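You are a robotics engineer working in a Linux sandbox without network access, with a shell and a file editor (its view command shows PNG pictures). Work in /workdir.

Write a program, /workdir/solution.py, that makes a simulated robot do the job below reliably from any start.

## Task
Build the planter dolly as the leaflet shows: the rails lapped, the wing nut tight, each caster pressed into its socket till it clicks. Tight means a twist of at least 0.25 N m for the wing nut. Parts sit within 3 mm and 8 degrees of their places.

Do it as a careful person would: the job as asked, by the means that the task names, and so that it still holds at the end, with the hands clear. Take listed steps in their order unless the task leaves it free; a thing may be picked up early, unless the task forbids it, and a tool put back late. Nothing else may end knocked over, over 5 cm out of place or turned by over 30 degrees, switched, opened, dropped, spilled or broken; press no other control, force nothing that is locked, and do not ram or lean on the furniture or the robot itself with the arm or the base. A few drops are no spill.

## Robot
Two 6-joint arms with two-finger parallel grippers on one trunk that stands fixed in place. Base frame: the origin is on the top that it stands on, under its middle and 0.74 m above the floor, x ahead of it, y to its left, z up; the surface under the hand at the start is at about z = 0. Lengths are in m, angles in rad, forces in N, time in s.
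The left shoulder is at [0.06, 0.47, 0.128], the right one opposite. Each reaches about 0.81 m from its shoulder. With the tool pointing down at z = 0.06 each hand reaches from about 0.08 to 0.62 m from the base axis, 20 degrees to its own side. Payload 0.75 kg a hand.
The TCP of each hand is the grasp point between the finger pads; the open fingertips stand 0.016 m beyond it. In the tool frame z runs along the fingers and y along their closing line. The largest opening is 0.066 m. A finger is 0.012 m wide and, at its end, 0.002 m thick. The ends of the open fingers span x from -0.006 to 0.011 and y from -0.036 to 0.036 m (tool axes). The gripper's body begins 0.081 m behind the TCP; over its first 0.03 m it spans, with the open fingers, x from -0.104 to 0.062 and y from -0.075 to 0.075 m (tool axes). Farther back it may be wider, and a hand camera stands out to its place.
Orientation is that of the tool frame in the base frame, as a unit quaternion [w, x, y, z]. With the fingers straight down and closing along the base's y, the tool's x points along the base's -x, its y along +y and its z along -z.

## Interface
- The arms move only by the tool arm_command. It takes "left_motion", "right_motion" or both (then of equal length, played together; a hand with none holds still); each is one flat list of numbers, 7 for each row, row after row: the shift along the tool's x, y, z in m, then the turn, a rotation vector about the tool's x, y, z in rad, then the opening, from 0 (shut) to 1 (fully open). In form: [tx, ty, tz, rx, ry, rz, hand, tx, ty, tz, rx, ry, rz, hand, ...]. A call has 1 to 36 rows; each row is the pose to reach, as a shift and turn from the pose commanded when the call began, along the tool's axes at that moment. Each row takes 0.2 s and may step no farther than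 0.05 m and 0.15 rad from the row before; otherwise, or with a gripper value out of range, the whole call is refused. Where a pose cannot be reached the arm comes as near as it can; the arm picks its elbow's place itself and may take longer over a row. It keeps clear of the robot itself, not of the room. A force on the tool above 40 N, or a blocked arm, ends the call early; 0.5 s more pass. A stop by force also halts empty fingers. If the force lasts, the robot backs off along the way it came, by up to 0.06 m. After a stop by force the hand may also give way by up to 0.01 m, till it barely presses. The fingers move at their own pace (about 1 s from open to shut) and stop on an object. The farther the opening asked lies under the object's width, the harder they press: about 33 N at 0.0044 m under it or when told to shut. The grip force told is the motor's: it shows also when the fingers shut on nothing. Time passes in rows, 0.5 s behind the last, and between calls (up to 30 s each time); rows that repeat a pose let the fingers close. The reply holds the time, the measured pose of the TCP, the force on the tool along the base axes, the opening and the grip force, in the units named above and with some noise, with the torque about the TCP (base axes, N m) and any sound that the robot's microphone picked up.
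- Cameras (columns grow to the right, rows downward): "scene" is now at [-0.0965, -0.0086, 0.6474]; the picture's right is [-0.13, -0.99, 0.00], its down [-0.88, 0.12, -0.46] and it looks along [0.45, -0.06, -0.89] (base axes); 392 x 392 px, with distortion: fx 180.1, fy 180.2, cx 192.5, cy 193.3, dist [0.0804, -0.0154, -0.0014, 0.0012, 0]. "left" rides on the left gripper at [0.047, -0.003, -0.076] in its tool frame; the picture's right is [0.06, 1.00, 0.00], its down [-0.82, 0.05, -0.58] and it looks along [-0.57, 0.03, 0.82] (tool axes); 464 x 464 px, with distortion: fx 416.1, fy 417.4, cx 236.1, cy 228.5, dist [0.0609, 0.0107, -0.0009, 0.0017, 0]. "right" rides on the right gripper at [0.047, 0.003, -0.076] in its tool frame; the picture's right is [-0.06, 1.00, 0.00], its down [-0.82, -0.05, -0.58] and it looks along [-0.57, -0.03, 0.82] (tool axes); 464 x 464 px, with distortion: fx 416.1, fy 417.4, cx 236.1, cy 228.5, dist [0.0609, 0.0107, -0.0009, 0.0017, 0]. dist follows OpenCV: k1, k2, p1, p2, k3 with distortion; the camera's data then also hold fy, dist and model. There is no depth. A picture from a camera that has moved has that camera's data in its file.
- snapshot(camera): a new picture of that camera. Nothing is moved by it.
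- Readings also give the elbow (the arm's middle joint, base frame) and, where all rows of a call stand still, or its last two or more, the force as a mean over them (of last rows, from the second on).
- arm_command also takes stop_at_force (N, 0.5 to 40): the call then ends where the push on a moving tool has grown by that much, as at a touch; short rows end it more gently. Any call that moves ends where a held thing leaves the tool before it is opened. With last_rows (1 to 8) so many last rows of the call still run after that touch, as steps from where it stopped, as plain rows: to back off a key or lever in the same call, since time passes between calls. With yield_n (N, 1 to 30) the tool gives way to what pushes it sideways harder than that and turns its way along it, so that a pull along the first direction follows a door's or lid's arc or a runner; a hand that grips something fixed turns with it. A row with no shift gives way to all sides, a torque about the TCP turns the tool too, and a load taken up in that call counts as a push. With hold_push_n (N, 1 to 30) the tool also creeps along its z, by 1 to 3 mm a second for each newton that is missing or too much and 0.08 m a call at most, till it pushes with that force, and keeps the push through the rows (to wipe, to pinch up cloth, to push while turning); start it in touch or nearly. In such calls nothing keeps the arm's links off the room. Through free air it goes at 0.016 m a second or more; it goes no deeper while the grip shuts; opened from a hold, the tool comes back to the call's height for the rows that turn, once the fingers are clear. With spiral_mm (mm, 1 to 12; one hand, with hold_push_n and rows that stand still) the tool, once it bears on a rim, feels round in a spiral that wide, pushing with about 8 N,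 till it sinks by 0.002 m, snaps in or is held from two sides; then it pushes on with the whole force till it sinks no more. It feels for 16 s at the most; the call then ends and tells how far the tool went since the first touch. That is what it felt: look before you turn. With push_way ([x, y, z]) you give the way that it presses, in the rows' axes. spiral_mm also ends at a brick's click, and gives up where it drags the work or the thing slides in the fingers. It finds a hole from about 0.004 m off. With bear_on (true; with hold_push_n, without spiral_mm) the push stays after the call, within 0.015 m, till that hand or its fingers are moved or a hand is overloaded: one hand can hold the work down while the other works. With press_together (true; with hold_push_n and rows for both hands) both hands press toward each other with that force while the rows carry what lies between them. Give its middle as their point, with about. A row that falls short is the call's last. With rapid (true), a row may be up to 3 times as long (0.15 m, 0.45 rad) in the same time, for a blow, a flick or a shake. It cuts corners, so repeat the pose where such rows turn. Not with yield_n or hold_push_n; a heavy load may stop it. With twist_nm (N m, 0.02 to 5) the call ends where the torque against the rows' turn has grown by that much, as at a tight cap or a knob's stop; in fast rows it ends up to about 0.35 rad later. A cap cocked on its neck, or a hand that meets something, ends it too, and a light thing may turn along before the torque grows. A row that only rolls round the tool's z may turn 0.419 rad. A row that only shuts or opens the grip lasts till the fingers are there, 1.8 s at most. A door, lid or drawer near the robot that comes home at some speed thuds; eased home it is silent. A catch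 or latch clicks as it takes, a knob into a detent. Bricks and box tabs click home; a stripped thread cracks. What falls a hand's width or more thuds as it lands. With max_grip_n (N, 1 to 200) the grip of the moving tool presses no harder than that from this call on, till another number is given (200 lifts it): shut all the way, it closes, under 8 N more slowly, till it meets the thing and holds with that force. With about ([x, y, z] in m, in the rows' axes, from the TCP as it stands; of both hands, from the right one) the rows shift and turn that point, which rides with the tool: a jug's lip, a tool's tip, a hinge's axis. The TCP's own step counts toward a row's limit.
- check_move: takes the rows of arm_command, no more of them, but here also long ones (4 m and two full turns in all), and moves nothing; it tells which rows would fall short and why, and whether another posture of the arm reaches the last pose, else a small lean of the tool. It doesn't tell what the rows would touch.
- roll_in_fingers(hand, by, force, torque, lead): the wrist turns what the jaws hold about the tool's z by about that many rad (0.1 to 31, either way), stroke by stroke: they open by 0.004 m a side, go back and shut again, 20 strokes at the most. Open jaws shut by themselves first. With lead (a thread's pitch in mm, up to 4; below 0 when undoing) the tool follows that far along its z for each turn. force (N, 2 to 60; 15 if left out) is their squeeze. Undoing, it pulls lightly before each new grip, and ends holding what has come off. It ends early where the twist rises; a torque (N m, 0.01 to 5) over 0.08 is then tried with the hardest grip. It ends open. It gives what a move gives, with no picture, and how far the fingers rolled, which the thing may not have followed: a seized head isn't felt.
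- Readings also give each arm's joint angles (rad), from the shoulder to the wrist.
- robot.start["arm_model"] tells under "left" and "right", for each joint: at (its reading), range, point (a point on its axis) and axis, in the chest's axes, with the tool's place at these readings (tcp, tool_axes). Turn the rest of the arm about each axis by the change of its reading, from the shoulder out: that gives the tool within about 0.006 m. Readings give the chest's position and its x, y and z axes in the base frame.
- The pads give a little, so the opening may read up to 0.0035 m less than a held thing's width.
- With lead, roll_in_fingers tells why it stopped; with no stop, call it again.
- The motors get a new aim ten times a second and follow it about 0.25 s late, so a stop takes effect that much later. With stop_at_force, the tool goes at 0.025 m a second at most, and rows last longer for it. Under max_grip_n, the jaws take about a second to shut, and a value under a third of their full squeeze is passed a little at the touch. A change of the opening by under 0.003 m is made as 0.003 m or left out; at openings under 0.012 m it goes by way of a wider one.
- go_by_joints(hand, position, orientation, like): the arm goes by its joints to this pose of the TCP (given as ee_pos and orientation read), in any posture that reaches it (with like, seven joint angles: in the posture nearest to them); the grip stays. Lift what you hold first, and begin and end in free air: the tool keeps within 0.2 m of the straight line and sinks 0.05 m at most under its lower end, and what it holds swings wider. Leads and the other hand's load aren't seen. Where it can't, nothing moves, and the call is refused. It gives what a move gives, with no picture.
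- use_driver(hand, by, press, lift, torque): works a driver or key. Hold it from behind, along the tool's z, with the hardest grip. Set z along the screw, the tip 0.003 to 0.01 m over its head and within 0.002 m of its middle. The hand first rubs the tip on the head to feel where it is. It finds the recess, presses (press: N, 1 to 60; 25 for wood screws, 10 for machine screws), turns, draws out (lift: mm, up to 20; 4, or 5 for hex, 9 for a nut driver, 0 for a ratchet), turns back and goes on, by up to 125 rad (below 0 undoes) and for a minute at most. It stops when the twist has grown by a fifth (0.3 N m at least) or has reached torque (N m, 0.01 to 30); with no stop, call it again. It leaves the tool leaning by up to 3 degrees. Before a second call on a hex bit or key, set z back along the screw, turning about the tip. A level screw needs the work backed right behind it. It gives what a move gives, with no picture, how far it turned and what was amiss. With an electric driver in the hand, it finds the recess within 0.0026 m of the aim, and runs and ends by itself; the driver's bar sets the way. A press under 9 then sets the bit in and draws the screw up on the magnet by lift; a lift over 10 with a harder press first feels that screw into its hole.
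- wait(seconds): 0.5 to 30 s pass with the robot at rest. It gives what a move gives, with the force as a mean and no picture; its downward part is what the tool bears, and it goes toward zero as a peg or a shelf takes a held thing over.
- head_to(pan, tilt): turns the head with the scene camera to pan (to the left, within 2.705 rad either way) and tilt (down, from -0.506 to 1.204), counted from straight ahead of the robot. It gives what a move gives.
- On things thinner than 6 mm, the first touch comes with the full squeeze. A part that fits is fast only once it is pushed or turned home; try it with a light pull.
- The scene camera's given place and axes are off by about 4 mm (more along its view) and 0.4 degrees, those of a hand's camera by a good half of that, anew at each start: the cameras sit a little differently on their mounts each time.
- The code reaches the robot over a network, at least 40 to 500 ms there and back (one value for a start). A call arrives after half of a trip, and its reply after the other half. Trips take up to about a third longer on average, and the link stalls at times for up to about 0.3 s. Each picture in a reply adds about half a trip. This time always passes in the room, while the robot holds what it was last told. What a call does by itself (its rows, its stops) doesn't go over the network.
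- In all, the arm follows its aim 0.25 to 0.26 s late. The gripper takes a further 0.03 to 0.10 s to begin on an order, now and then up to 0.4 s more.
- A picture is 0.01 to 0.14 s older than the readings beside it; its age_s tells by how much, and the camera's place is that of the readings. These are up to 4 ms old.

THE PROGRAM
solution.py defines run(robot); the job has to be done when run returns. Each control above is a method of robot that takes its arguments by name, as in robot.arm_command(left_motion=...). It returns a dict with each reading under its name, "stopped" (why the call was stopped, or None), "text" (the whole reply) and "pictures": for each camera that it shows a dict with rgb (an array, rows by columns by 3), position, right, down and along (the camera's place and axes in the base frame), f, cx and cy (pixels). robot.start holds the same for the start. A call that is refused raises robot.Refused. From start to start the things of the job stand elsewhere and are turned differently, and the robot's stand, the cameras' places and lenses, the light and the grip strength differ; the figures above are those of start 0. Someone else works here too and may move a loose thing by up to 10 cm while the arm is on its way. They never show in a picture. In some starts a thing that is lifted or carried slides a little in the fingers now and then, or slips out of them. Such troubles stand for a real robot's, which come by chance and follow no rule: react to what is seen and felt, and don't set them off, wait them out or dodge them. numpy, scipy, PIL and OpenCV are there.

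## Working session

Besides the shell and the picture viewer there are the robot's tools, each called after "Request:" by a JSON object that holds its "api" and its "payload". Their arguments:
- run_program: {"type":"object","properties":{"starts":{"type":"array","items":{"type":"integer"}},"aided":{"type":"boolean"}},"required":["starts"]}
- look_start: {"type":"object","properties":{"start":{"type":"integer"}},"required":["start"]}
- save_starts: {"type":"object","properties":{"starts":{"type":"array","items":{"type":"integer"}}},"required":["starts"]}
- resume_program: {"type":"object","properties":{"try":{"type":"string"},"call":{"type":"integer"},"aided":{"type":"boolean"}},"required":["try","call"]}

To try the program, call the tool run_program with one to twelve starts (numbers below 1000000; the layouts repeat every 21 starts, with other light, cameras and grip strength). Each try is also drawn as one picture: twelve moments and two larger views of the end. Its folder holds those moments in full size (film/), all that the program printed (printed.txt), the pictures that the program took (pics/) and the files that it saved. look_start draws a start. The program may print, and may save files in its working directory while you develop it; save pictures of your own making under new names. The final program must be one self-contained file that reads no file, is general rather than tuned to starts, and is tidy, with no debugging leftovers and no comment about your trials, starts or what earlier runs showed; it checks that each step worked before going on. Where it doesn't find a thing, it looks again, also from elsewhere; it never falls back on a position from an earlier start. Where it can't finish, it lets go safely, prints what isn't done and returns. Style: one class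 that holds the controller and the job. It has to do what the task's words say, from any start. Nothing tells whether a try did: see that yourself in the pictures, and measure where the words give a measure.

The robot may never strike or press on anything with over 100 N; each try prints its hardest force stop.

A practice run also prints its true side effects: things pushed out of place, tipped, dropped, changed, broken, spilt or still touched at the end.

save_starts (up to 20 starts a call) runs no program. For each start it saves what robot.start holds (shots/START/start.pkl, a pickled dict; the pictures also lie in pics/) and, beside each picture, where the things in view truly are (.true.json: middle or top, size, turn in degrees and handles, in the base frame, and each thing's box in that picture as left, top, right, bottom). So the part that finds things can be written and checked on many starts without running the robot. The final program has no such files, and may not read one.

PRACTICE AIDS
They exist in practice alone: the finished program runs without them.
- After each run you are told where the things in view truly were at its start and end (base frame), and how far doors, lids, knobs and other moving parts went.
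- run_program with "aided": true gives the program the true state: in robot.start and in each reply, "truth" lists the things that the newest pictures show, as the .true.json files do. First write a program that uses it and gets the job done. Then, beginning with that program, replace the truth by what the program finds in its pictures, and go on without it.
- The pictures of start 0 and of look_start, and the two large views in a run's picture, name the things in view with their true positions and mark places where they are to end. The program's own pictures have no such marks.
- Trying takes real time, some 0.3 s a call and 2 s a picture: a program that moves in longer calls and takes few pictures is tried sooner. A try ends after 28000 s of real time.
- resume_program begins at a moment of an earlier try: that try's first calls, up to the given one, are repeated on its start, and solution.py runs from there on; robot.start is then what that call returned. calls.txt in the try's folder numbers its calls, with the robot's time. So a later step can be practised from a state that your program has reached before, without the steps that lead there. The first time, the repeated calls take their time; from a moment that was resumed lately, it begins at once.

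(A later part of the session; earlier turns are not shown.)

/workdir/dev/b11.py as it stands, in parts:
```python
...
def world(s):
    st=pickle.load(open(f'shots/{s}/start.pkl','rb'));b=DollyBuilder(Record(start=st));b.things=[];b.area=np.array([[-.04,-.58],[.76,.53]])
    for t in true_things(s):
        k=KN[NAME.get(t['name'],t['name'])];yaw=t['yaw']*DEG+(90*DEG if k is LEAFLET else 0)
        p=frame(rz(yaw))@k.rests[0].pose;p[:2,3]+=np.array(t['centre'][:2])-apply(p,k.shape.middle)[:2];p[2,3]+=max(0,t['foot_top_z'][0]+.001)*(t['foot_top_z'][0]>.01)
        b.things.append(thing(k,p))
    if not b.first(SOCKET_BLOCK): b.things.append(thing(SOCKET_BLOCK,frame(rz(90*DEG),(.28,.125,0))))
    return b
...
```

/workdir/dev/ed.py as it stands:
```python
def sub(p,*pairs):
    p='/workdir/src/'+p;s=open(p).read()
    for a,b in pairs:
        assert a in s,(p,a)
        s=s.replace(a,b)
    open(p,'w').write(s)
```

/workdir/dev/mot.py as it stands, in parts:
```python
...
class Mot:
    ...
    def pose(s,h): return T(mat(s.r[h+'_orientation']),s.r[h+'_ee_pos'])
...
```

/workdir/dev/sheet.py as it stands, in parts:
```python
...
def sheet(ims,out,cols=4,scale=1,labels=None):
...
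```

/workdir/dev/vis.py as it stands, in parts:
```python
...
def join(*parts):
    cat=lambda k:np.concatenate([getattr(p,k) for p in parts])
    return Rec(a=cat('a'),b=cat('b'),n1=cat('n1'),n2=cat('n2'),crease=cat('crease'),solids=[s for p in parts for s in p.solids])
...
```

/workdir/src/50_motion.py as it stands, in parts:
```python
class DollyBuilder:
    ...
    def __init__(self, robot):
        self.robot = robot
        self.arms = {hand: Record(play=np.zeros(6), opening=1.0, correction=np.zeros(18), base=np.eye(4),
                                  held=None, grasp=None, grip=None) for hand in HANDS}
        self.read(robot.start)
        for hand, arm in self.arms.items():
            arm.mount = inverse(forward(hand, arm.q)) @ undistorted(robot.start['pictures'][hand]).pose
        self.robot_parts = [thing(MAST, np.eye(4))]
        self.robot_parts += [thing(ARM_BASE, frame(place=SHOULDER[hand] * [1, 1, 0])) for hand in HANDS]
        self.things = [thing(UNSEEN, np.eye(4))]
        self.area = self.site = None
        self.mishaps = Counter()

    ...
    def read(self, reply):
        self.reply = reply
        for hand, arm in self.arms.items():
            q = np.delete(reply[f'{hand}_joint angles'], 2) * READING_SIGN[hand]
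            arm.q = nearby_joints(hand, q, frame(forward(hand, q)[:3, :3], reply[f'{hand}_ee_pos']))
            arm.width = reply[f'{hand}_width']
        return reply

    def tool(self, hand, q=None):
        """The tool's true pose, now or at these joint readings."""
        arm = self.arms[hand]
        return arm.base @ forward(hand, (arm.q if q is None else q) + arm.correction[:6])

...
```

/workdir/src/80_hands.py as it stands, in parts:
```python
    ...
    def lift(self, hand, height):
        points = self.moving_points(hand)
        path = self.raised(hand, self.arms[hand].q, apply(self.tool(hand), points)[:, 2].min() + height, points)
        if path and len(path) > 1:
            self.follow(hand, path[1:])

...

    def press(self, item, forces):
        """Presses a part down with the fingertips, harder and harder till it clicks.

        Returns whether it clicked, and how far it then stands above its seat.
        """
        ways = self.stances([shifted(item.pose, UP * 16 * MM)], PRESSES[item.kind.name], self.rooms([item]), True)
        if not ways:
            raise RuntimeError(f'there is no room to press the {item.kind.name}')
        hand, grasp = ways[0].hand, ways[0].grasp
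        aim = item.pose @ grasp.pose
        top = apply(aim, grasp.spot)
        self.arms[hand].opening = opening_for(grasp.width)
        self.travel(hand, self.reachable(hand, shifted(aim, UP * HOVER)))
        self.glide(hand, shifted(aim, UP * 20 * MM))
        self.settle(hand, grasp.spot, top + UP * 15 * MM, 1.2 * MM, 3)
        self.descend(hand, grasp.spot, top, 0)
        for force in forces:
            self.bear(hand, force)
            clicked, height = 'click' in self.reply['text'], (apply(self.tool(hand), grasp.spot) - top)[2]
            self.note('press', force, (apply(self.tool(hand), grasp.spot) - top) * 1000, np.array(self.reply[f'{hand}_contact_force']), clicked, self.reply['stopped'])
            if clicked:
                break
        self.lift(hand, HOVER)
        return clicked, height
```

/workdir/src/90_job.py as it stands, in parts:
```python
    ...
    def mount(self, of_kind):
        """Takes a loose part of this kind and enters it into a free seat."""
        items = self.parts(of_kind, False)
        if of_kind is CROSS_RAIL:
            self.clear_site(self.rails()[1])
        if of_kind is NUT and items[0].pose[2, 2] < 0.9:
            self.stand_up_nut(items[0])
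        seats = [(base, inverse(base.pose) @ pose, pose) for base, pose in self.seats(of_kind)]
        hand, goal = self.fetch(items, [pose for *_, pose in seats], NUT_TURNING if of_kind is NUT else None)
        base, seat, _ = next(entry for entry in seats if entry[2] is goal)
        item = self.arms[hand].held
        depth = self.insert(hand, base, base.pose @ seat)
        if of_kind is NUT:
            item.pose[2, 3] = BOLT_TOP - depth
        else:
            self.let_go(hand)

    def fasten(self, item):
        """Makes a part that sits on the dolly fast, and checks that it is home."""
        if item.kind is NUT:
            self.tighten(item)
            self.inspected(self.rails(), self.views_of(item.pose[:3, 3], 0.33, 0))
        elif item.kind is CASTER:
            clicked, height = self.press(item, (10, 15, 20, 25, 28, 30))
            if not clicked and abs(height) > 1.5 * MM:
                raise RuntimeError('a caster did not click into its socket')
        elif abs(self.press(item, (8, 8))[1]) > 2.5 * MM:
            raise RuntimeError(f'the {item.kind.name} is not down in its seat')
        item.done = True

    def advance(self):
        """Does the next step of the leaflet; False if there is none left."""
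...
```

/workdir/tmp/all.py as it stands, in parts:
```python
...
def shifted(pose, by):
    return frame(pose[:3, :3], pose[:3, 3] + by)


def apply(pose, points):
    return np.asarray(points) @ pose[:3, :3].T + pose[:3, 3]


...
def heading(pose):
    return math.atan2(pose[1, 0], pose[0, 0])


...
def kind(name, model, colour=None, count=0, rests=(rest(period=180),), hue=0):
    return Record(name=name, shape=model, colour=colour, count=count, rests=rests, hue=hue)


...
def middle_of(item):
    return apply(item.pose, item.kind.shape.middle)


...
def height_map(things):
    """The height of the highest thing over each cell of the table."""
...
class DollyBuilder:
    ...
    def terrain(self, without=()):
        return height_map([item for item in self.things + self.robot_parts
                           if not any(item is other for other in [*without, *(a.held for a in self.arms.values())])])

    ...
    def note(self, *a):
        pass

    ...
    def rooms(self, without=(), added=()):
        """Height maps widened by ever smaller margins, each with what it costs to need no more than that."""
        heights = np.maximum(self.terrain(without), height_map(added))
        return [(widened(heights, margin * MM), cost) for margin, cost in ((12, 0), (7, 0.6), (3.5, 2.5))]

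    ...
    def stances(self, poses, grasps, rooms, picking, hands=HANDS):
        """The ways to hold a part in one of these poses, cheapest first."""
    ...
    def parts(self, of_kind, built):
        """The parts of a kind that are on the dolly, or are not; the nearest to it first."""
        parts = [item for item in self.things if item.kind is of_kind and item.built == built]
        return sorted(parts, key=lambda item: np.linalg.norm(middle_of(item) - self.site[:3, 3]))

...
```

```bash
cd /workdir; cat src/30_vision.py src/32_specks.py src/34_search.py
```

```text
# ---------------------------------------------------------------- pictures

def undistorted(picture):
    """A picture as a pinhole camera would see it, with its colour gradients."""
    height, width = picture['rgb'].shape[:2]
    f, cx, cy = picture['f'], picture['cx'], picture['cy']
    lens = np.array([[f, 0, cx], [0, picture.get('fy', f), cy], [0, 0, 1]])
    pinhole = np.array([[f, 0, cx], [0, f, cy], [0, 0, 1]])
    xs, ys = cv2.initUndistortRectifyMap(lens, np.array(picture.get('dist', [0] * 5), float), None, pinhole,
                                         (width, height), cv2.CV_32FC1)
    rgb = cv2.remap(picture['rgb'], xs, ys, cv2.INTER_CUBIC, borderMode=cv2.BORDER_REPLICATE)
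    red, green, blue = cv2.split(cv2.GaussianBlur(np.sqrt(rgb.astype(np.float32) + 8) * 16, (0, 0), 0.7))
    colour = np.dstack([(red + green + blue) * 0.233, (red - blue) * 1.3, (green - (red + blue) / 2) * 1.3])
    left, _, right = np.linalg.svd(np.array([picture['right'], picture['down'], picture['along']]).T)
    return Record(rgb=rgb, f=f, centre=np.array([cx, cy]), pinhole=pinhole,
                  pose=frame(left @ right, picture['position']),
                  free=(xs > 1) & (ys > 1) & (xs < width - 2) & (ys < height - 2),
                  gx=cv2.Sobel(colour, cv2.CV_32F, 1, 0, scale=1 / 8),
                  gy=cv2.Sobel(colour, cv2.CV_32F, 0, 1, scale=1 / 8))


def project(view, points):
    """Pixels of points given in the camera's frame."""
    return points[..., :2] / np.maximum(points[..., 2:], 0.01) * view.f + view.centre


def rays(view, pixels):
    return np.c_[(pixels - view.centre) / view.f, np.ones(len(pixels))]


def onto_table(camera, directions, height=0.0):
    directions = directions @ camera[:3, :3].T
    return camera[:3, 3] + directions * (height - camera[2, 3]) / np.minimum(directions[:, 2:], -1e-3)


def in_picture(view, points):
    """Which of these points, given in the camera's frame, fall on the picture's free part."""
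    columns, rows = np.rint(project(view, points)).astype(int).T
    height, width = view.free.shape
    inside = (points[:, 2] > 0.02) & (columns >= 0) & (rows >= 0) & (columns < width) & (rows < height)
    inside[inside] = view.free[rows[inside], columns[inside]]
    return inside


def silhouette(view, solids, pose):
    """The pixels that these solids cover; pose is in the camera's frame."""
    mask = np.zeros(view.free.shape, np.uint8)
    for part in solids:
        corners = apply(pose, part.corners)
        if corners[:, 2].max() > 0.01:
            outline = cv2.convexHull(project(view, corners).clip(-2e4, 2e4).astype(np.float32))
            cv2.fillConvexPoly(mask, np.rint(outline).astype(np.int32), 1)
    return mask


def disc(radius):
    return cv2.getStructuringElement(cv2.MORPH_ELLIPSE, (2 * radius + 1, 2 * radius + 1))


# ---------------------------------------------------------------- fitting shapes to edges

def hidden(solids, eye, points):
    """Which points the solids hide from the eye."""
    covered = np.zeros(len(points), bool)
    sight = points - eye
    length = np.einsum('ij,ij->i', sight, sight)
    for part in solids:
        nearest = eye + sight * np.clip(sight @ (part.middle - eye) / length, 0, 1)[:, None]
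        close = np.flatnonzero(~covered & (np.linalg.norm(nearest - part.middle, axis=1) < part.radius))
        if len(close):
            room = -0.12 * MM - (part.planes[:, :3] @ eye + part.planes[:, 3])
            rate = sight[close] @ part.planes[:, :3].T
            rate[np.abs(rate) < 1e-12] = 1e-12
            crossing = room / rate
            enters, leaves = np.where(rate < 0, crossing, 0).max(1), np.where(rate > 0, crossing, 1).min(1)
            covered[close] = enters.clip(0) < leaves.clip(None, 1)
    return covered


def edge_samples(model, pose, view, others=(), spacing=5.0):
    """Points along the edges that this view shows of a shape: place, pixel, normal in the picture, weight."""
    seen = inverse(view.pose) @ pose
    eye = inverse(seen)[:3, 3]
    left, right = (np.einsum('ij,ij->i', n, eye - model.start) > 0 for n in (model.left, model.right))
    weight = np.where(left != right, 1.0, left * model.crease)
    start, end, weight = model.start[weight > 0], model.end[weight > 0], weight[weight > 0]
    steps = np.linalg.norm(project(view, apply(seen, start)) - project(view, apply(seen, end)), axis=1) / spacing
    count = np.ceil(steps).clip(1, 150).astype(int)
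    edge = np.repeat(np.arange(len(count)), count)
    share = (np.arange(len(edge)) - (np.cumsum(count) - count)[edge] + 0.5) / count[edge]
    points = start[edge] + (end - start)[edge] * share[:, None]
    keep = in_picture(view, apply(seen, points))
    keep[keep] = ~hidden(model.solids, eye, points[keep])
    for other in others:
        into = inverse(other.pose) @ pose
        keep[keep] = ~hidden(other.kind.shape.solids, apply(into, eye), apply(into, points[keep]))
    places = apply(seen, points[keep])
    along = (end - start)[edge[keep]] @ seen[:3, :3].T
    tangent = unit(along[:, :2] * places[:, 2:] - places[:, :2] * along[:, 2:])
    return Record(places=places, pixels=project(view, places), normals=np.c_[-tangent[:, 1], tangent[:, 0]],
                  weights=(weight * np.minimum(steps / count, 1))[edge[keep]])


def nearest_edges(view, samples, reach):
    """For each sample: how many pixels along its normal the likeliest edge lies, and how clear it is."""
    steps = np.arange(-reach - 1, reach + 2)
    grid = (samples.pixels[:, None] + samples.normals[:, None] * steps[:, None]).astype(np.float32)
    gx, gy = (cv2.remap(g, grid, None, cv2.INTER_LINEAR) for g in (view.gx, view.gy))
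    across = ((gx * samples.normals[:, 0, None, None] + gy * samples.normals[:, 1, None, None]) ** 2).sum(2)
    strength = np.sqrt(across) * (across / ((gx * gx + gy * gy).sum(2) + 1e-3)) ** 2
    middle = strength[:, 1:-1]
    peaks = (middle >= strength[:, :-2]) & (middle > strength[:, 2:]) & (middle > 1.2)
    merit = peaks * middle / (middle + 5) * np.exp(-0.5 * (steps[1:-1] / (0.7 * reach)) ** 2)
    best, each = merit.argmax(1), np.arange(len(merit))
    before, top, after = (strength[each, best + k] for k in range(3))
    between = np.clip(0.5 * (before - after) / np.minimum(before - 2 * top + after, -1e-6), -0.5, 0.5)
    return steps[best + 1] + between, np.where(merit[each, best] > 0, top / (top + 5), 0)


def fit(model, pose, views, axes, spread, others=(), reaches=(10, 7, 5, 4, 3, 2, 2)):
    """Moves a shape onto the edges in these views. spread: how far it may shift and turn about the given axes.

    Returns its pose, the share of its outline that lies on edges (score), that share for the direction in
    the axes' x-y plane that is least well borne out (weakest), and the outline's length (seen).
    """
    local, prior, twist = inverse(axes) @ pose, np.diag(1 / np.square(spread)), np.zeros(6)
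    for reach in reaches:
        rows = []
        for view in views:
            samples = edge_samples(model, pose, view, others)
            if len(samples.weights):
                into = inverse(axes) @ view.pose
                pull = np.c_[samples.normals * view.f, -(samples.normals * (samples.pixels - view.centre)).sum(1)]
                pull = pull / samples.places[:, 2:] @ into[:3, :3].T
                lever = apply(into, samples.places) - twist[:3]
                rows.append(np.c_[pull, np.cross(lever, pull), samples.weights,
                                  np.transpose(nearest_edges(view, samples, reach))])
        if sum(map(len, rows)) < 8:
            return Record(pose=pose, score=0.0, weakest=0.0, seen=0.0)
        rows = np.concatenate(rows)
        slope, (weight, offset, clarity), step = rows[:, :6], rows[:, 6:].T, np.zeros(6)
        for _ in range(4):
            trust = weight * clarity / (1 + ((offset - slope @ step) / (0.25 * reach)) ** 2) ** 2 / (0.4 * reach) ** 2
            step = np.linalg.solve(slope.T @ (slope * trust[:, None]) + prior,
                                   slope.T @ (trust * offset) - prior @ twist)
        twist += step
        pose = axes @ from_twist(twist) @ local
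    on_edge = weight * clarity * np.exp(-0.5 * (offset - slope @ step) ** 2)
    ways = np.square(unit(slope[:, :2]) @ np.array([rz(a * DEG)[0, :2] for a in range(0, 180, 5)]).T) ** 2
    return Record(pose=pose, score=on_edge.sum() / weight.sum(), seen=weight.sum(),
                  weakest=(on_edge @ ways / (weight @ ways + 1)).min())


# ---------------------------------------------------------------- calibrating on the table's specks

# An arm's correction: its six joint offsets, the twist of its camera's mount, the twist of its base.
CORRECTION_SPREAD = np.array([15, 10, 10, 45, 30, 55, 2, 2, 3, 4, 4, 4, 5, 5, 2, 6, 6, 0.1]) / 1000


def tint(view):
    """How much warmer than the blue table top each pixel is, as log(red / blue) and log(red / green)."""
    red, green, blue = cv2.split(np.log(cv2.GaussianBlur(view.rgb.astype(np.float32), (0, 0), 0.8) + 8))
    warmth, redness = red - blue, red - green
    table = view.free & (np.abs(warmth - np.percentile(warmth[view.free], 20)) < 0.1)
    return warmth - np.median(warmth[table]), redness - np.median(redness[table])


def table_to_picture(view, origin, cell, height=0.0):
    """The homography from a grid on a level plane (rows along x, columns along y) into the picture."""
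    grid = np.array([[0, cell, origin[0]], [cell, 0, origin[1]], [0, 0, height], [0, 0, 1]])
    return view.pinhole @ inverse(view.pose)[:3] @ grid


def find_specks(view, size=520, half=18):
    """The clearest light specks on the table: the ray to each, and the pattern round it seen from above."""
    warmth = tint(view)[0]
    bare = cv2.medianBlur((warmth < 0.13).astype(np.uint8), 11) & view.free & (warmth < 0.5)
    origin = onto_table(view.pose, np.array([[0.0, 0.0, 1.0]]))[0, :2] - size * MM / 2
    homography = table_to_picture(view, origin, MM)
    flat, bare = (cv2.warpPerspective(np.float32(layer), homography, (size, size),
                                      flags=cv2.INTER_LINEAR | cv2.WARP_INVERSE_MAP)
                  for layer in (warmth, cv2.erode(bare.astype(np.uint8), disc(4))))
    fine, coarse = (cv2.GaussianBlur(flat * bare, (0, 0), s) / (cv2.GaussianBlur(bare, (0, 0), s) + 1e-3)
                    for s in (1.3, 7))
    pattern = (fine - coarse) * bare
    peaks = (pattern >= cv2.dilate(pattern, disc(4))) & (cv2.erode(bare, disc(4)) > 0.99)
    rows, columns = np.nonzero(peaks[half:-half, half:-half])
    best = np.argsort(-pattern[rows + half, columns + half])[:120]
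    offsets = np.arange(-half, half + 1, 2)
    window = np.exp(-0.5 * (offsets[:, None] ** 2 + offsets ** 2) / (0.6 * half) ** 2)
    pattern = np.tanh(pattern / 0.04)
    patches = [(pattern[r:r + 2 * half + 1:2, c:c + 2 * half + 1:2] * window).ravel()
               for r, c in zip(rows[best], columns[best])]
    pixels = np.c_[columns[best] + half, rows[best] + half, np.ones(len(best))] @ homography.T
    return Record(rays=rays(view, pixels[:, :2] / pixels[:, 2:]),
                  patterns=unit(np.reshape(patches, (len(best), window.size))))


def base_error(hand, correction):
    return frame(place=SHOULDER[hand]) @ from_twist(correction[12:]) @ frame(place=-SHOULDER[hand])


def camera_pose(view, correction):
    """Where a hand camera truly was."""
    tool = base_error(view.hand, correction) @ forward(view.hand, view.q + correction[:6])
    return tool @ view.mount @ from_twist(correction[6:12])


def matching_specks(views, reach, likeness):
    """The specks that two views share: (first view, second view, rays in the first, rays in the second)."""
    places = [onto_table(view.pose, view.specks.rays)[:, :2] for view in views]
    matches = []
    for (i, first), (j, second) in itertools.combinations(enumerate(views), 2):
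        near = np.linalg.norm(places[i][:, None] - places[j], axis=2) < reach
        alike = first.specks.patterns @ second.specks.patterns.T * near
        if alike.size:
            a, b = np.nonzero((alike > likeness) & (alike >= alike.max(0)) & (alike >= alike.max(1)[:, None]))
            if len(a) >= 4:
                matches.append((i, j, first.specks.rays[a], second.specks.rays[b]))
    return matches


def adjusted(views, matches, corrections, scales):
    """The corrections of both arms that bring matching specks together, and what is left between them."""
    def misses(values):
        cameras = [camera_pose(view, values.reshape(2, -1)[HANDS.index(view.hand)]) for view in views]
        return np.concatenate([(onto_table(cameras[i], a) - onto_table(cameras[j], b))[:, :2]
                               / (cameras[i][2, 3] + cameras[j][2, 3]) * 0.7 for i, j, a, b in matches])

    values = np.concatenate([corrections[hand] for hand in HANDS])
    prior = np.diag(1 / np.tile(CORRECTION_SPREAD, 2) ** 2)
    for scale in scales:
        miss = misses(values)
        slope = np.array([(misses(values + step) - miss).ravel() for step in np.eye(len(values)) * 1e-5]).T / 1e-5
        trust = np.repeat(1 / (1 + (miss ** 2).sum(1) / scale ** 2) ** 2, 2) / scale ** 2
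        values -= np.linalg.solve(slope.T @ (slope * trust[:, None]) + prior,
                                  slope.T @ (trust * miss.ravel()) + prior @ values)
    return dict(zip(HANDS, values.reshape(2, -1))), np.linalg.norm(misses(values), axis=1)


# ---------------------------------------------------------------- finding things

WORK_AREA = np.array([[-0.04, -0.76], [0.76, 0.76]])
CLOSE_SPREAD = (0.004, 0.004, 0.0002, 0.001, 0.001, 0.04)
FLAT_SPREAD, FREE_SPREAD = (0.01, 0.01, 0.0006, 0.003, 0.003, 0.2), (0.008, 0.008, 0.008, 0.25, 0.25, 0.2)


def classify(view):
    """Adds to the view which pixels may show the table, grey parts, wood or an orange socket."""
    warmth, redness = tint(view)
    brightest = view.rgb.max(2)
    glare = brightest > 245
    orange = (warmth > np.where(glare, 0.75, 0.85)) & (redness > np.where(glare, 0.33, 0.47))
    wood = (warmth > np.where(glare, 0.18, 0.4)) & ((warmth < 1.1) | (redness < np.where(glare, 0.45, 0.62)))
    view.colours = {TABLE: warmth < 0.13, GREY: (warmth >= 0.13) & (warmth < 0.42), WOOD: wood, ORANGE: orange}
    view.hue = redness - 0.45 * warmth


def outline_in(view, item):
    return silhouette(view, item.kind.shape.solids, inverse(view.pose) @ item.pose)


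def unexplained(view, things):
    """The weight of each pixel as a sign of something new: none where a known thing accounts for it."""
    weight = view.free.astype(np.float32)
    for item in things:
        covers = cv2.dilate(outline_in(view, item), disc(2)) > 0
        if item.kind.colour is None or item.kind is LEAFLET:
            weight[covers] = 0
        else:
            weight[covers & view.colours[item.kind.colour]] = -0.3
    return np.where(view.free, weight, 0)


def overhead(views, weights, colour, height, area, cell):
    """Seen from above at this height: +1 where the views agree on the colour, -1 where none shows it."""
    size = np.ceil((area[1] - area[0]) / cell).astype(int)
    total = np.zeros((*size, 2), np.float32)
    for view, weight in zip(views, weights):
        layers = np.dstack([np.where(view.colours[colour], weight, -np.abs(weight)), np.abs(weight)])
        total += cv2.warpPerspective(layers, table_to_picture(view, area[0], cell, height), size[::-1],
                                     flags=cv2.INTER_LINEAR | cv2.WARP_INVERSE_MAP)
    return total[..., 0] / np.maximum(total[..., 1], 0.8)


def table_area(views):
    """The part of the work area that the table top covers."""
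    bare = overhead(views, [np.float32(view.free) for view in views], TABLE, 0, WORK_AREA, 4 * MM) > 0.5
    columns = np.flatnonzero(bare.mean(0) > 0.15)[[0, -1]]
    return np.c_[WORK_AREA[:, 0], WORK_AREA[0, 1] + columns * 4 * MM]


def footprint(model, pose, cell, half):
    """A shape seen from above, in a square of cells round the origin."""
    mask = np.zeros((2 * half + 1, 2 * half + 1), np.uint8)
    for part in model.solids:
        corners = (apply(pose, part.corners)[:, 1::-1] / cell + half) * 16
        cv2.fillConvexPoly(mask, cv2.convexHull(np.rint(corners).astype(np.int32)), 1, shift=4)
    return mask


def proposals(of_kind, views, weights, area, floor, count):
    """The poses, resting at the height floor, at which a kind's footprint best matches its colour."""
    model = of_kind.shape
    cell = max(1.5 * MM, model.radius / 38)
    half = math.ceil(model.radius / cell) + 4
    found = []
    for way in of_kind.rests:
        middle = apply(way.pose, model.middle)
        level = 0 if of_kind is LEAFLET else middle[2] * (1 if of_kind.colour == GREY else 1.5)
        signs = overhead(views, weights, of_kind.colour, floor + level, area, cell)
        if signs.max() < 0.3:
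            continue
        yaws = np.linspace(0, way.period, max(1, round(way.period * model.radius / cell / 3)), endpoint=False)
        poses = [frame(rz(yaw)) @ shifted(way.pose, -middle * [1, 1, 0]) for yaw in yaws]
        best, choice = np.full(signs.shape, -1, np.float32), np.zeros(signs.shape, int)
        for k, pose in enumerate(poses):
            inner = footprint(model, pose, cell, half)
            border = cv2.dilate(inner, disc(4)) - cv2.dilate(inner, disc(1))
            stamp = inner / inner.sum() - 0.35 * border / border.sum()
            match = cv2.filter2D(signs, -1, stamp, borderType=cv2.BORDER_CONSTANT)
            choice[match > best] = k
            best = np.maximum(best, match)
        for row, column in zip(*np.nonzero((best >= cv2.dilate(best, disc(3))) & (best > 0.3))):
            place = np.r_[area[0] + cell * np.array([row, column]), floor]
            found.append((best[row, column], shifted(poses[choice[row, column]], place)))
    return sorted(found, key=lambda pair: -pair[0])[:count]


def facing(views, item):
    """The views that show a good part of this thing, best first."""
    points = apply(item.pose, item.kind.shape.skin[::7])
    shares = [in_picture(view, apply(inverse(view.pose), points)).mean() for view in views]
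    merit = [share / np.linalg.norm(view.pose[:3, 3] - middle_of(item)) for share, view in zip(shares, views)]
    return [views[k] for k in np.argsort(merit)[::-1] if shares[k] > 0.35 * max(shares) and shares[k] > 0.05]


def neighbours(item, things, reach=0.06):
    return [other for other in things if other is not item and np.linalg.norm(middle_of(other) - middle_of(item))
            < other.kind.shape.radius + item.kind.shape.radius + reach]


def colour_match(item, views, weights):
    """The share of a thing's outline that has its colour in these views, and how well its hue suits it."""
    right = wrong = hue = 0
    for view, weight in zip(views, weights):
        inside = cv2.erode(outline_in(view, item), disc(1)) > 0
        hits = inside & view.colours[item.kind.colour] & (weight > 0)
        right, hue = right + hits.sum(), hue + view.hue[hits].sum()
        wrong += np.abs(weight[inside & ~hits]).sum()
    return right / (right + wrong + 20), item.kind.hue * hue / (right + 1)


def examined(item, views, things, weights):
    """Fits a proposed thing to the views and returns how well it is borne out by edges and colour."""
    chosen = facing(views, item)[:4]
    others = neighbours(item, things)
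    flat = fit(item.kind.shape, item.pose, chosen, frame(place=middle_of(item)), FLAT_SPREAD, others)
    item.pose, score = flat.pose, flat.score
    if len(chosen) > 1 and item.kind is not LEAFLET:
        free = fit(item.kind.shape, item.pose, chosen, frame(place=middle_of(item)), FREE_SPREAD, others)
        if free.score > score + 0.08 and apply(free.pose, item.kind.shape.corners)[:, 2].min() > -2 * MM:
            item.pose, score = free.pose, free.score - 0.04
    share, hue = colour_match(item, chosen, [w for view in chosen for v, w in zip(views, weights) if v is view])
    return score * min(1.0, share / 0.7) ** 2 + hue


def discover(of_kind, wanted, views, things, area):
    """Looks in the views for up to so many things of one kind beside the known ones."""
    weights = [unexplained(view, things) for view in views]
    floors = [(area, 0.0)]
    if of_kind.colour != WOOD and of_kind is not LEAFLET:
        for item in things:
            corners = apply(item.pose, item.kind.shape.corners)
            span = np.array([corners.min(0)[:2] - 0.04, corners.max(0)[:2] + 0.04])
            if item.kind.colour == WOOD and (span[0] < area[1]).all() and (span[1] > area[0]).all():
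                floors.append((span, item.pose[2, 3] + (36 if item.kind is CASTER_BLOCK else 26) * MM))
    places = sorted((pair for span, floor in floors for pair in proposals(of_kind, views, weights, span, floor, 12)),
                    key=lambda pair: -pair[0])
    tried = [thing(of_kind, pose) for _, pose in places[:3 * wanted + 3]]
    merits = [examined(item, views, things, weights) for item in tried]
    found = []
    for k in np.argsort(merits)[::-1]:
        gaps = [np.linalg.norm(middle_of(tried[k]) - middle_of(other)) for other in found]
        if merits[k] > 0.25 and len(found) < wanted and min(gaps, default=1) > 0.75 * of_kind.shape.radius:
            found.append(tried[k])
    return found
```

```bash
cd /workdir; cat dev/devrun.py dev/hook.py dev/ed.py dev/m.py dev/b11.py dev/b12.py; cat solution.py; sed -n 3595,3625p runs/032_start0/replies.txt | cut -c1-300
```

```text
"""dev harness: checkpoints, overlays, logging"""
import sys,time,pickle,os,io,traceback
sys.path.insert(0,'/workdir/dev')
import hook
G=hook.load();globals().update(G)
np.set_printoptions(precision=2,suppress=True,linewidth=200)
def registry():
    R={}
    for n,v in G.items():
        if isinstance(v,Record) and hasattr(v,'shape'): R['k:'+v.name]=v
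        if isinstance(v,list) and v and isinstance(v[0],Record) and hasattr(v[0],'spot'):
            for i,g in enumerate(v): R[f'{n}:{i}']=g
    for n,l in GRASPS.items():
        for i,g in enumerate(l): R[f'g:{n}:{i}']=g
    return R
REG=registry();IDS={id(v):k for k,v in REG.items() if k.startswith('k:')}
class P(pickle.Pickler):
    def persistent_id(s,o): return IDS.get(id(o))
class U(pickle.Unpickler):
    def persistent_load(s,k): return REG[k]
def dump(o,f): P(open(f,'wb')).dump(o)
def undump(f): return U(open(f,'rb')).load()
class Proxy:
    def __init__(s,robot,n=0): s.r=robot;s.n=n;s.start=robot.start;s.Refused=robot.Refused;s.log=open('replies.txt','w');s.truth=None
    def __getattr__(s,name):
        f=getattr(s.r,name)
        def call(**k):
            s.n+=1
            r=f(**k)
            if r.get('truth'): s.truth=r['truth']
            opt={a:b for a,b in k.items() if 'motion' not in a}
            rows=[len(b)//7 for a,b in k.items() if 'motion' in a]
            if name!='snapshot': s.log.write(f'#{s.n} {name} {rows} {opt}\n{r.get("text")}\n');s.log.flush()
            return r
        return call
def fmt(x):
    if isinstance(x,np.ndarray) and x.shape==(6,): return '[%s mm %s deg]'%((x[:3]*1000).round(1),(x[3:]/DEG).round(1))
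    if isinstance(x,float): return '%.3f'%x
    return str(x)
def overlay(view,pairs,scale=2):
    im=cv2.resize(view.rgb,None,fx=scale,fy=scale,interpolation=cv2.INTER_CUBIC)
    for model,pose,col in pairs:
        for p in edge_samples(model,pose,view,(),6).pixels: cv2.circle(im,tuple(int(round(v)) for v in (p+.5)*scale-.5),1,col,-1)
    return im
class Dev(DollyBuilder):
    def say(s,*a):
        line=' '.join([f'#{s.robot.n}',*[fmt(x) for x in a]]);open('detail.txt','a').write(line+'\n')
        if a[0] not in s.quiet: print(line,flush=True)
    quiet=('settle','feed','sighted','held','shut','down','stroke')
    def note(s,what,*a):
        if what in('sighted','held'):
            item,view,found,extra=a
            before=item.pose if what=='sighted' else view.tool@s.arms[view.hand].grip
            d=np.r_[apply(found.pose,item.kind.shape.middle)-apply(before,item.kind.shape.middle),to_twist(found.pose@inverse(before))[3:]]
            s.say(what,item.kind.name,'score %.2f/%.2f seen %.0f'%(found.score,found.weakest,found.seen),extra,*([d] if what=='sighted' else []))
            name=f'v{s.robot.n:03d}_{what}'
            cv2.imwrite(name+'.jpg',overlay(view,[(item.kind.shape,before,(255,0,0)),(item.kind.shape,found.pose,(0,255,0))])[:,:,::-1])
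            dump((hook.slim(view),item.kind,before,found.pose,[thing(o.kind,o.pose) for o in s.things if o is not item],s.arms[view.hand].width),name+'.pkl')
        else: s.say(what,*a)
    def ck(s,label=''):
        dump({k:v for k,v in vars(s).items() if k!='robot'},f'ck{s.robot.n}.pkl');s.say('CK',label,'t=%.0f'%s.reply['time_s'])
    def status(s,hand,label=''):
        r=s.reply;s.say(label,(s.tool(hand)[:3,3]*1000).round(1),'F',np.array(r[hand+'_contact_force']),'M',np.array(r[hand+'_moment']),'w %.1f'%(r[hand+'_width']*1000),r['stopped'] or '')
    def shot(s,hand,name=None):
        v=s.look(hand);cv2.imwrite(name or f'v{s.robot.n:03d}_shot.jpg',cv2.resize(v.rgb,None,fx=2,fy=2,interpolation=cv2.INTER_CUBIC)[:,:,::-1]);return v
def begin(robot,ck=None):
    if ck is None: return Dev(Proxy(robot))
    b=Dev.__new__(Dev);vars(b).update(undump('/workdir/runs/'+ck));b.robot=Proxy(robot,int(ck.split('/ck')[1][:-4]));b.mishaps=Counter();return b
import glob,pickle,time,os
def load(extra=''):
    g={}
    src=''.join(open(f).read() for f in sorted(glob.glob('/workdir/src/*.py')))
    open('/workdir/tmp/all.py','w').write(src)
    exec(compile(src,'/workdir/tmp/all.py','exec'),g);return g
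def slim(v):
    from types import SimpleNamespace as R
    return R(**{k:x for k,x in vars(v).items() if k in('rgb','f','centre','pinhole','pose','free','hand','mount','q','tool')})
def sub(p,*pairs):
    p='/workdir/src/'+p;s=open(p).read()
    for a,b in pairs:
        assert a in s,(p,a)
        s=s.replace(a,b)
    open(p,'w').write(s)
import sys,glob,cv2
from sheet import sheet
# usage: m.py cols scale files...
fs=[f for a in sys.argv[3:] for f in sorted(glob.glob(a))]
sheet([cv2.imread(f)[:,:,::-1] for f in fs],'/workdir/tmp/a.png',int(sys.argv[1]),float(sys.argv[2]),[f.split('/')[-1][:-4] for f in fs])
from b8 import *
KN={k.name:k for k in KINDS}
def world(s):
    st=pickle.load(open(f'shots/{s}/start.pkl','rb'));b=DollyBuilder(Record(start=st));b.things=[];b.area=np.array([[-.04,-.58],[.76,.53]])
    for t in true_things(s):
        k=KN[NAME.get(t['name'],t['name'])];yaw=t['yaw']*DEG+(90*DEG if k is LEAFLET else 0)
        p=frame(rz(yaw))@k.rests[0].pose;p[:2,3]+=np.array(t['centre'][:2])-apply(p,k.shape.middle)[:2];p[2,3]+=max(0,t['foot_top_z'][0]+.001)*(t['foot_top_z'][0]>.01)
        b.things.append(thing(k,p))
    if not b.first(SOCKET_BLOCK): b.things.append(thing(SOCKET_BLOCK,frame(rz(90*DEG),(.28,.125,0))))
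    return b
def pic(b):
    H=b.terrain();im=np.dstack([np.uint8(np.clip(H*3000+60*(H>0),0,255))]*3)
    im[...,0]|=np.uint8(height_map([thing(BOLT_RAIL,b.site),thing(CROSS_RAIL,b.site@LAPPED)])>0)*200
    return im[::-1,::-1][60:440,100:800]
if __name__=='__main__':
    ims=[]
    for s in range(20):
        b=world(s);t=time.time();S=b.sites();print(s,len(S),round(time.time()-t,1),end='; ');b.site=S[0];ims.append(pic(b))
    sheet(ims,'tmp/a.png',4,0.55,labels=list(range(20)))
from b11 import *
def fake(b):
    L=b.log=[]
    def pick(item,way): b.arms[way.hand].held=item;item.pose=way.pose;L.append('%s%s(%.0f)'%(item.kind.name[:3],way.hand[0].upper(),way.cost))
    def put(hand,goal): b.arms[hand].held.pose=goal;b.arms[hand].held=None;L.append('v ')
    b.pick=pick;b.put_down=put
def job(b):
    b.lay_bolt_rail();b.log.append('| ')
    for k,n in ((CROSS_RAIL,1),(NUT,1),(SOCKET,4),(CASTER,4)):
        for i in range(n):
            it=b.loose(k)[0];h,g=b.fetch(it,b.goals_of(k),NUT_TURNING if k is NUT else None);it.pose=g;it.seat=g;b.arms[h].held=None;b.log.append('. ')
            if k is CASTER and not b.stances([g],CASTER_PRESSING,b.rooms([it]),True): b.log.append('NOPRESS ')
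if __name__=='__main__':
    ims=[]
    for s in map(int,sys.argv[1:]):
        b=world(s);fake(b);t=time.time()
        try: job(b)
        except RuntimeError as e: b.log.append('FAIL '+str(e))
        print(s,round(time.time()-t),''.join(b.log),flush=True)
import sys; sys.path.insert(0,'/workdir/dev')
from devrun import *
def run(robot):
    b=begin(robot,'030_start0/ck458.pkl')
    for k in range(5):
        b.advance();b.ck()
    b.quiet=();v=b.views_of(b.parts(CASTER,True)[0].pose[:3,3],0.2,45*DEG)
    for k,x in enumerate(v): cv2.imwrite(f'side{k}.jpg',x.rgb[:,:,::-1])
    b.advance();b.ck()
left_width: 0.0368
left_grip_force: 0.0
left_joint angles: [-0.583, -0.335, 0.0, 1.854, -0.058, 1.593, 0.113]
left_elbow: [0.0248, 0.447, 0.4311]
right_ee_pos: [0.2698, -0.2023, 0.1117]
right_orientation: [-0.011, -0.131, 0.991, -0.013]
right_contact_force: [2.7, 1.6, 21.1]
right_moment: [0.18, -0.04, -0.03]
right_width: 0.0
right_grip_force: 25.6
right_joint angles: [0.908, 0.033, 0.0, 1.929, -0.003, 1.213, 0.646]
right_elbow: [0.103, -0.415, 0.4259]
right joints allow a turn about the tool's z of: [2.269, -3.665]
chest position: [0.0, -0.0001, 0.1281]
chest axes: [[1.0, 0.0, 0.0002], [0.0, 1.0, -0.0002], [-0.0002, 0.0002, 1.0]]
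head pan, tilt: [-0.134, 1.094]
heard: snap
#636 arm_command [2] {}
time_s: 1006.9
left_ee_pos: [0.2734, 0.6247, 0.2473]
left_orientation: [0.009, -0.342, 0.939, 0.032]
left_contact_force: [0.1, -0.5, 0.1]
left_moment: [-0.01, -0.05, 0.04]
left_width: 0.0368
left_grip_force: 0.1
left_joint angles: [-0.583, -0.335, 0.0, 1.854, -0.058, 1.593, 0.113]
left_elbow: [0.0248, 0.447, 0.4311]
right_ee_pos: [0.2697, -0.2023, 0.1116]
right_orientation: [-0.01, -0.131, 0.991, -0.013]
right_contact_force: [6.9, 7.5, 36.6]
right_moment: [-0.14, 0.16, -0.11]
```

```bash
cd /workdir; grep -n "^#" runs/032_start0/replies.txt | tail -32 | cut -c1-100; tail -40 runs/032_start0/detail.txt | cut -c1-200; cat runs/032_start0/printed.txt | tail -30 | cut -c1-250
```

```text
3015:#607 arm_command [2] {}
3037:#608 arm_command [3] {}
3059:#609 arm_command [2] {}
3081:#610 arm_command [3] {}
3103:#611 arm_command [2] {}
3125:#612 arm_command [2] {}
3147:#613 arm_command [2] {}
3169:#614 arm_command [2] {}
3191:#615 arm_command [2] {}
3213:#616 arm_command [1] {}
3235:#617 arm_command [1] {}
3257:#618 arm_command [1] {}
3281:#619 arm_command [3] {}
3303:#620 arm_command [14] {}
3325:#622 arm_command [11] {}
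3347:#624 arm_command [25] {}
3369:#625 arm_command [4] {}
3391:#626 arm_command [2] {}
3413:#627 arm_command [2] {}
3435:#628 arm_command [3] {}
3457:#629 arm_command [3] {}
3479:#630 arm_command [3] {}
3501:#631 arm_command [3] {}
3523:#632 arm_command [2] {}
3545:#633 arm_command [1] {}
3567:#634 arm_command [4] {}
3589:#635 arm_command [3] {}
3612:#636 arm_command [2] {}
3634:#637 arm_command [2] {}
3658:#638 arm_command [8] {}
3682:#639 arm_command [8] {}
3706:#640 arm_command [3] {}
#586 down right [[0.1 0.6 0.1] mm [-0.4  0.3 -0.1] deg]
#590 sighted caster score 0.42/0.34 seen 194 0.956 [[-0.1  1.3  0. ] mm [ 0.   0.  -0.3] deg]
#592 settle [-1.1  -0.52 -1.39]
#594 settle [ 1.53 -0.    0.68]
#595 settle [0.67 0.79 0.73]
#596 settle [ 0.85 -0.04  0.42]
#597 shut right [[ 0.4 -0.1 -0.6] mm [-0.1 -0.  -0. ] deg] 44.800
#599 held caster score 0.38/0.29 seen 216 [[-1.2 -0.6  1.4] mm [-0.7 -2.1 -0.2] deg]
#599 sighted socket score 0.66/0.62 seen 54 0.980 [[-0.2  0.9  0. ] mm [0. 0. 0.] deg]
#602 settle [-0.08  0.51  1.35]
#603 settle [-1.28 -1.05 -1.36]
#604 settle [-1.05 -0.98 -1.15]
#605 settle [-0.12 -0.69 -0.75]
#606 settle [0.27 0.73 0.42]
#607 settle [0.22 0.88 0.28]
#608 feed [-0.44  0.38  0.23] [-0.5 -1.4  0.7]
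#609 feed [-0.35 -0.74 -2.96] [-1.3 -4.9  0.8]
#610 feed [-0.69 -0.91 -6.6 ] [0.2 0.2 2.2]
#611 feed [-0.31  0.89 -9.75] [0.1 1.8 1.6]
#612 feed [ -0.9    0.55 -13.88] [0.1 1.7 2.5]
#613 feed [ -1.14  -0.34 -18.12] [1.2 1.6 1.8]
#614 feed [ -1.02   0.25 -21.46] [-0.3  0.2  2.1]
#615 feed [ -0.93   0.03 -24.52] [0.7 0.2 2.7]
#616 feed [ -0.67  -0.2  -25.34] [-0.1  2.4  5.6]
#617 insert caster 0 25.336
#619 CK  t=981
#626 settle [-0.27 -0.57 -2.11]
#627 settle [-0.15 -0.35 -0.73]
#628 feed [0.33 1.17 9.5 ] [-3.  -2.8  1.3]
#629 feed [ 0.13 -0.57  5.25] [-1.6 -2.5  0.5]
#630 feed [-0.13  0.19  3.22] [-1.8 -2.5  2. ]
#631 feed [-0.57  0.42  1.18] [-0.6 -2.5  4.8]
#632 feed [-0.21  0.92  0.91] [-3.4 -4.5  8.5]
#634 press 10 [-1.35 -0.72  0.83] [ 3.6  4.  17.4] False None
#635 press 15 [-1.34 -0.79 -0.18] [ 2.7  1.6 21.1] False None
#636 press 20 [-1.44 -0.79 -0.28] [ 6.9  7.5 36.6] False None
#637 press 25 [-0.62 -1.48  0.28] [0.5 0.2 1.1] False stopped in row 2 (right hand): the force on the tool passed its limit at 43 N (the readings are from after the stop); the commanded pose is now th
#638 press 28 [-0.48 -0.97  0.26] [ 0.2 -0.3  4.2] False stopped in row 8 (right hand): the force on the tool passed its limit at 48 N (the readings are from after the stop); the commanded pose is now
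#639 press 30 [-0.53 -1.03  0.28] [0.4 0.2 5.4] False stopped in row 8 (right hand): the force on the tool passed its limit at 49 N (the readings are from after the stop); the commanded pose is now th
#640 CK  t=1013
#502 insert socket 0 18.722
#504 CK  t=816
#515 press 8 [ 0.18 -0.87  0.69] [-1.5  5.  15.2] False None
#516 press 8 [ 0.38 -2.26  0.76] [-0.7  1.3 10.5] False None
#517 CK  t=832
#555 insert socket 0 20.073
#557 CK  t=899
#569 press 8 [-0.22 -0.02  0.67] [ 2.1  4.  15.9] False None
#570 press 8 [-0.66 -0.55  0.61] [ 0.7 -1.6 11.4] False None
#571 CK  t=915
#617 insert caster 0 25.336
#619 CK  t=981
#626 settle [-0.27 -0.57 -2.11]
#627 settle [-0.15 -0.35 -0.73]
#628 feed [0.33 1.17 9.5 ] [-3.  -2.8  1.3]
#629 feed [ 0.13 -0.57  5.25] [-1.6 -2.5  0.5]
#630 feed [-0.13  0.19  3.22] [-1.8 -2.5  2. ]
#631 feed [-0.57  0.42  1.18] [-0.6 -2.5  4.8]
#632 feed [-0.21  0.92  0.91] [-3.4 -4.5  8.5]
#634 press 10 [-1.35 -0.72  0.83] [ 3.6  4.  17.4] False None
#635 press 15 [-1.34 -0.79 -0.18] [ 2.7  1.6 21.1] False None
#636 press 20 [-1.44 -0.79 -0.28] [ 6.9  7.5 36.6] False None
#637 press 25 [-0.62 -1.48  0.28] [0.5 0.2 1.1] False stopped in row 2 (right hand): the force on the tool passed its limit at 43 N (the readings are from after the stop); the commanded pose is now the measured one
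#638 press 28 [-0.48 -0.97  0.26] [ 0.2 -0.3  4.2] False stopped in row 8 (right hand): the force on the tool passed its limit at 48 N (the readings are from after the stop); the commanded pose is now the measured one
#639 press 30 [-0.53 -1.03  0.28] [0.4 0.2 5.4] False stopped in row 8 (right hand): the force on the tool passed its limit at 49 N (the readings are from after the stop); the commanded pose is now the measured one
#640 CK  t=1013
```

```bash
cd /workdir; cat > tmp/e.py <<'EOF'
import sys; sys.path.insert(0,'/workdir/dev')
from ed import sub
sub('50_motion.py',
("""        self.reply = reply
        for hand""","""        self.reply = reply
        self.clicked |= any(sound in str(reply.get('heard')) for sound in ('snap', 'click'))
        for hand"""),
("""        self.read(robot.start)
""","""        self.clicked = False
        self.read(robot.start)
"""))
sub('80_hands.py',
("""    def press(self, item, forces):
        \"\"\"Presses a part down with the fingertips, harder and harder till it clicks.

        Returns whether it clicked, and how far it then stands above its seat.
        \"\"\"""","""    def press(self, item, forces):
        \"\"\"Presses a part with the fingertips, harder and harder till it clicks; returns how far it is above its seat.\"\"\""""),
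("""            clicked, height = 'click' in self.reply['text'], (apply(self.tool(hand), grasp.spot) - top)[2]
            self.note('press', force, (apply(self.tool(hand), grasp.spot) - top) * 1000, np.array(self.reply[f'{hand}_contact_force']), clicked, self.reply['stopped'])
            if clicked:
                break
        self.lift(hand, HOVER)
        return clicked, height""","""            height = (apply(self.tool(hand), grasp.spot) - top)[2]
            self.note('press', force, (apply(self.tool(hand), grasp.spot) - top) * 1000, np.array(self.reply[f'{hand}_contact_force']), self.clicked, bool(self.reply['stopped']))
            if self.clicked or self.reply['stopped']:
                break
        self.lift(hand, HOVER)
        return height"""))
sub('90_job.py',
("""            clicked, height = self.press(item, (10, 15, 20, 25, 28, 30))
            if not clicked and abs(height) > 1.5 * MM:
                raise RuntimeError('a caster did not click into its socket')
        elif abs(self.press(item, (8, 8))[1]) > 2.5 * MM:""","""            if not self.clicked:
                self.press(item, range(10, 31, 3))
            if not self.clicked:
                raise RuntimeError('a caster did not click into its socket')
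        elif abs(self.press(item, (8, 8))) > 2.5 * MM:"""),
("""        item = self.arms[hand].held
        depth = self.insert""","""        item, self.clicked = self.arms[hand].held, False
        depth = self.insert"""))
EOF
python3 tmp/e.py
cat > dev/b12.py <<'EOF'
from b11 import *
def fake(b):
    L=b.log=[]
    def pick(item,way):
        a=b.arms[way.hand];a.held=item;a.grasp=way.grasp;item.pose=way.pose;L.append('%s%s(%.0f)'%(item.kind.name[:3],way.hand[0].upper(),way.cost))
    def put(hand,goal): b.arms[hand].held.pose=goal;b.arms[hand].held=None;L.append('v ')
    def insert(hand,base,goal):
        it=b.arms[hand].held;it.built=True;it.pose=goal;L.append('. ');return 0.004
    def let_go(hand,height=0): b.arms[hand].held=None
    def fasten(item):
        if item.kind is NUT:
            item.pose[2,3]=RAIL_TOP
            for a in b.arms.values(): a.held=None
        elif not b.stances([shifted(item.pose, UP * 16 * MM)], PRESSES[item.kind.name], b.rooms([item]), True): L.append('NOPRESS ')
        item.done=True
    b.pick=pick;b.put_down=put;b.insert=insert;b.let_go=let_go;b.fasten=fasten
if __name__=='__main__':
    ims=[]
    for s in map(int,sys.argv[1:]):
        b=world(s);fake(b);t=time.time()
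        try:
            while b.advance(): pass
        except RuntimeError as e: b.log.append('FAIL '+str(e))
        print(s,round(time.time()-t),''.join(b.log),flush=True)
EOF
cd /workdir; head -5 dev/b8.py; ls shots; (cd /workdir; OMP_NUM_THREADS=1 timeout 550 python3 dev/b12.py 0 1 2 3 4 5 6 7 8 9 > tmp/p1.txt 2>&1 &  OMP_NUM_THREADS=1 timeout 550 python3 dev/b12.py 10 11 12 13 14 15 16 17 18 19 > tmp/p2.txt 2>&1; wait); cat tmp/p1.txt tmp/p2.txt
```

```text
import sys,pickle,glob,time;sys.path.insert(0,'/workdir/dev');import hook;G=hook.load();globals().update(G);from sheet import sheet
from truth import true_things
np.set_printoptions(precision=2,suppress=True,linewidth=200)
def revive(v):
    r=undistorted(dict(rgb=v.rgb,f=v.f,cx=v.centre[0],cy=v.centre[1],position=v.pose[:3,3],right=v.pose[:3,0],down=v.pose[:3,1],along=v.pose[:3,2]))
0
1
10
11
12
13
14
15
16
17
18
19
2
3
4
5
6
7
8
9
0 22 winR(0)v casL(0)v bolR(0)v croL(1). winR(1)v winR(0). socL(0). socR(1)v socR(0). socL(0). socL(1)v socR(0). casR(2)v casR(1). casR(0)v casR(1). casL(1). casR(1). 
1 14 bolR(1)v croL(1). winR(2)v winR(0). socR(0). socL(0). socR(0). socL(0). casR(1). casR(1). casR(2). casR(2). 
2 16 casL(0)v casR(0)v bolR(1)v croL(1). winL(1)v winL(0). socL(0). socL(0). socL(0). socL(1). casR(1). casL(1). casR(0)v casR(1). casR(2). 
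3 22 casR(0)v bolR(0)v croL(1). winL(1)v winL(0). socL(0). socL(0). socL(0). socL(2)v socR(0). casR(2)v casR(1). casR(4). casR(1). casR(1). 
4 18 socR(0)v casR(0)v bolR(0)v croL(1). winR(1)v winR(0). socR(0). socR(0). socL(0). socL(1)v socR(0). casR(1). casR(1). casR(1). casR(1). 
5 20 casR(0)v bolR(0)v croL(1). winL(2)v winL(1)v winL(0). socL(0). socL(0). socL(0)v socR(0). socL(0)v socR(0). casR(1). casR(3). casR(1). casR(0)v casR(1). 
6 17 socR(0)v casR(0)v bolR(1)v croR(1). winR(5)v winR(0). socR(0). socR(0). socR(0). socL(0)v socR(0). casR(1). casR(1). casR(1). casR(0)v casR(1). 
7 22 casR(0)v bolR(1)v croL(1). winR(2)v winR(1)v winR(0). socR(0). socR(0). socL(0)v socR(0). socL(0)v socR(1). casR(0)v casR(1). casR(1). casR(1). FAIL there is no room to take the caster
8 23 bolL(1)v croL(1). winR(0)v winR(1)v winR(0). socL(0). socL(0). socL(0). socL(0)v socR(0). casR(1). casR(0)v casR(1). casR(2). casR(1). 
9 17 casR(0)v bolL(1)v croL(1). winL(1)v winL(1)v winL(0). socL(0). socL(0). socL(0). socL(0). casL(1)v casL(1). casR(1). casR(0)v casR(1). casR(0)v casR(1). 
10 17 casR(0)v bolL(0)v croL(1). winL(0)v winL(1)v winL(0). socL(0). socL(0). socL(0). socL(0). casL(2). casR(0)v casR(1). casR(1). casR(0)v casR(1). 
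11 15 casR(1)v bolL(0)v croL(1). winL(1)v winL(0). socL(0). socL(0). socL(0). socL(0). casR(1). casR(1). casR(1). casR(0)v casR(1). 
12 16 bolL(0)v croL(1). winL(1)v winL(1)v winL(0). socL(0). socL(0). socL(0). socL(0). casL(1)v casL(1). casR(0)v casR(1). casL(1)v casL(1). casR(1). 
13 34 croL(1). winR(0)v winR(1)v winR(0). socL(0). socL(0). socL(1)v socR(0). socL(0)v socL(1)v socR(0). casR(0)v casR(1). casR(1). casR(0)v casR(1). casR(3). 
14 15 socR(0)v bolR(1)v croR(1). winL(1)v winR(0). socL(0). socR(0). socL(0). socL(0). casR(3). casR(1). casR(1). casR(1). 
15 19 winL(0)v bolR(0)v croL(1). winL(1)v winL(0). socL(0). socL(0). socR(0). socL(1)v socR(0). casR(1). casR(3). casR(1). casR(1). 
16 18 casR(0)v bolL(1)v croR(2). winL(0)v winL(1)v winL(0). socL(1). socL(0). socL(0). socL(0). casR(1)v casR(1). casR(1). casR(0)v casR(1). casR(1). 
17 18 casR(0)v bolL(0)v croL(1). winL(0)v winL(1)v winL(0). socL(0). socL(0). socL(0). socL(0). casR(1). casR(1)v casL(1). casR(1). FAIL there is no room to take the caster
18 20 bolR(0)v croL(1). winR(0)v winR(1)v winR(0). socL(0). socL(0). socL(0). socL(0)v socR(0). casL(0)v casL(1). casR(1). casR(1). casR(0)v casR(1). 
19 25 casR(0)v bolR(0)v casL(0)v croL(1). winR(2)v winR(0). socR(0). socL(0). socL(0). socL(1)v socR(0). casR(3). casR(2). casR(1). casR(1)v casR(1). 
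```

```bash
cd /workdir; cat > dev/b13.py <<'EOF'
from b12 import *
ims=[]
for s in map(int,sys.argv[1:]):
    b=world(s);fake(b)
    try:
        while b.advance(): pass
    except RuntimeError as e: print(e)
    for c in b.parts(CASTER,False): print(s,middle_of(c),heading(c.pose)/DEG,c.pose[:3,2])
    H=b.terrain();im=np.dstack([np.uint8(np.clip(H*3000+60*(H>0),0,255))]*3)
    im[...,0]|=np.uint8(height_map(b.parts(CASTER,False))>0)*200
    ims.append(im[::-1,::-1][60:440,100:800])
sheet(ims,'tmp/a.png',1,1.3,labels=sys.argv[1:])
EOF
python3 dev/b13.py 7 17
```

```text
there is no room to take the caster
7 [ 0.31 -0.34  0.01] -113.0 [-0.92  0.39  0.  ]
there is no room to take the caster
17 [ 0.14 -0.32  0.01] 72.0 [ 0.95 -0.31  0.  ]
```

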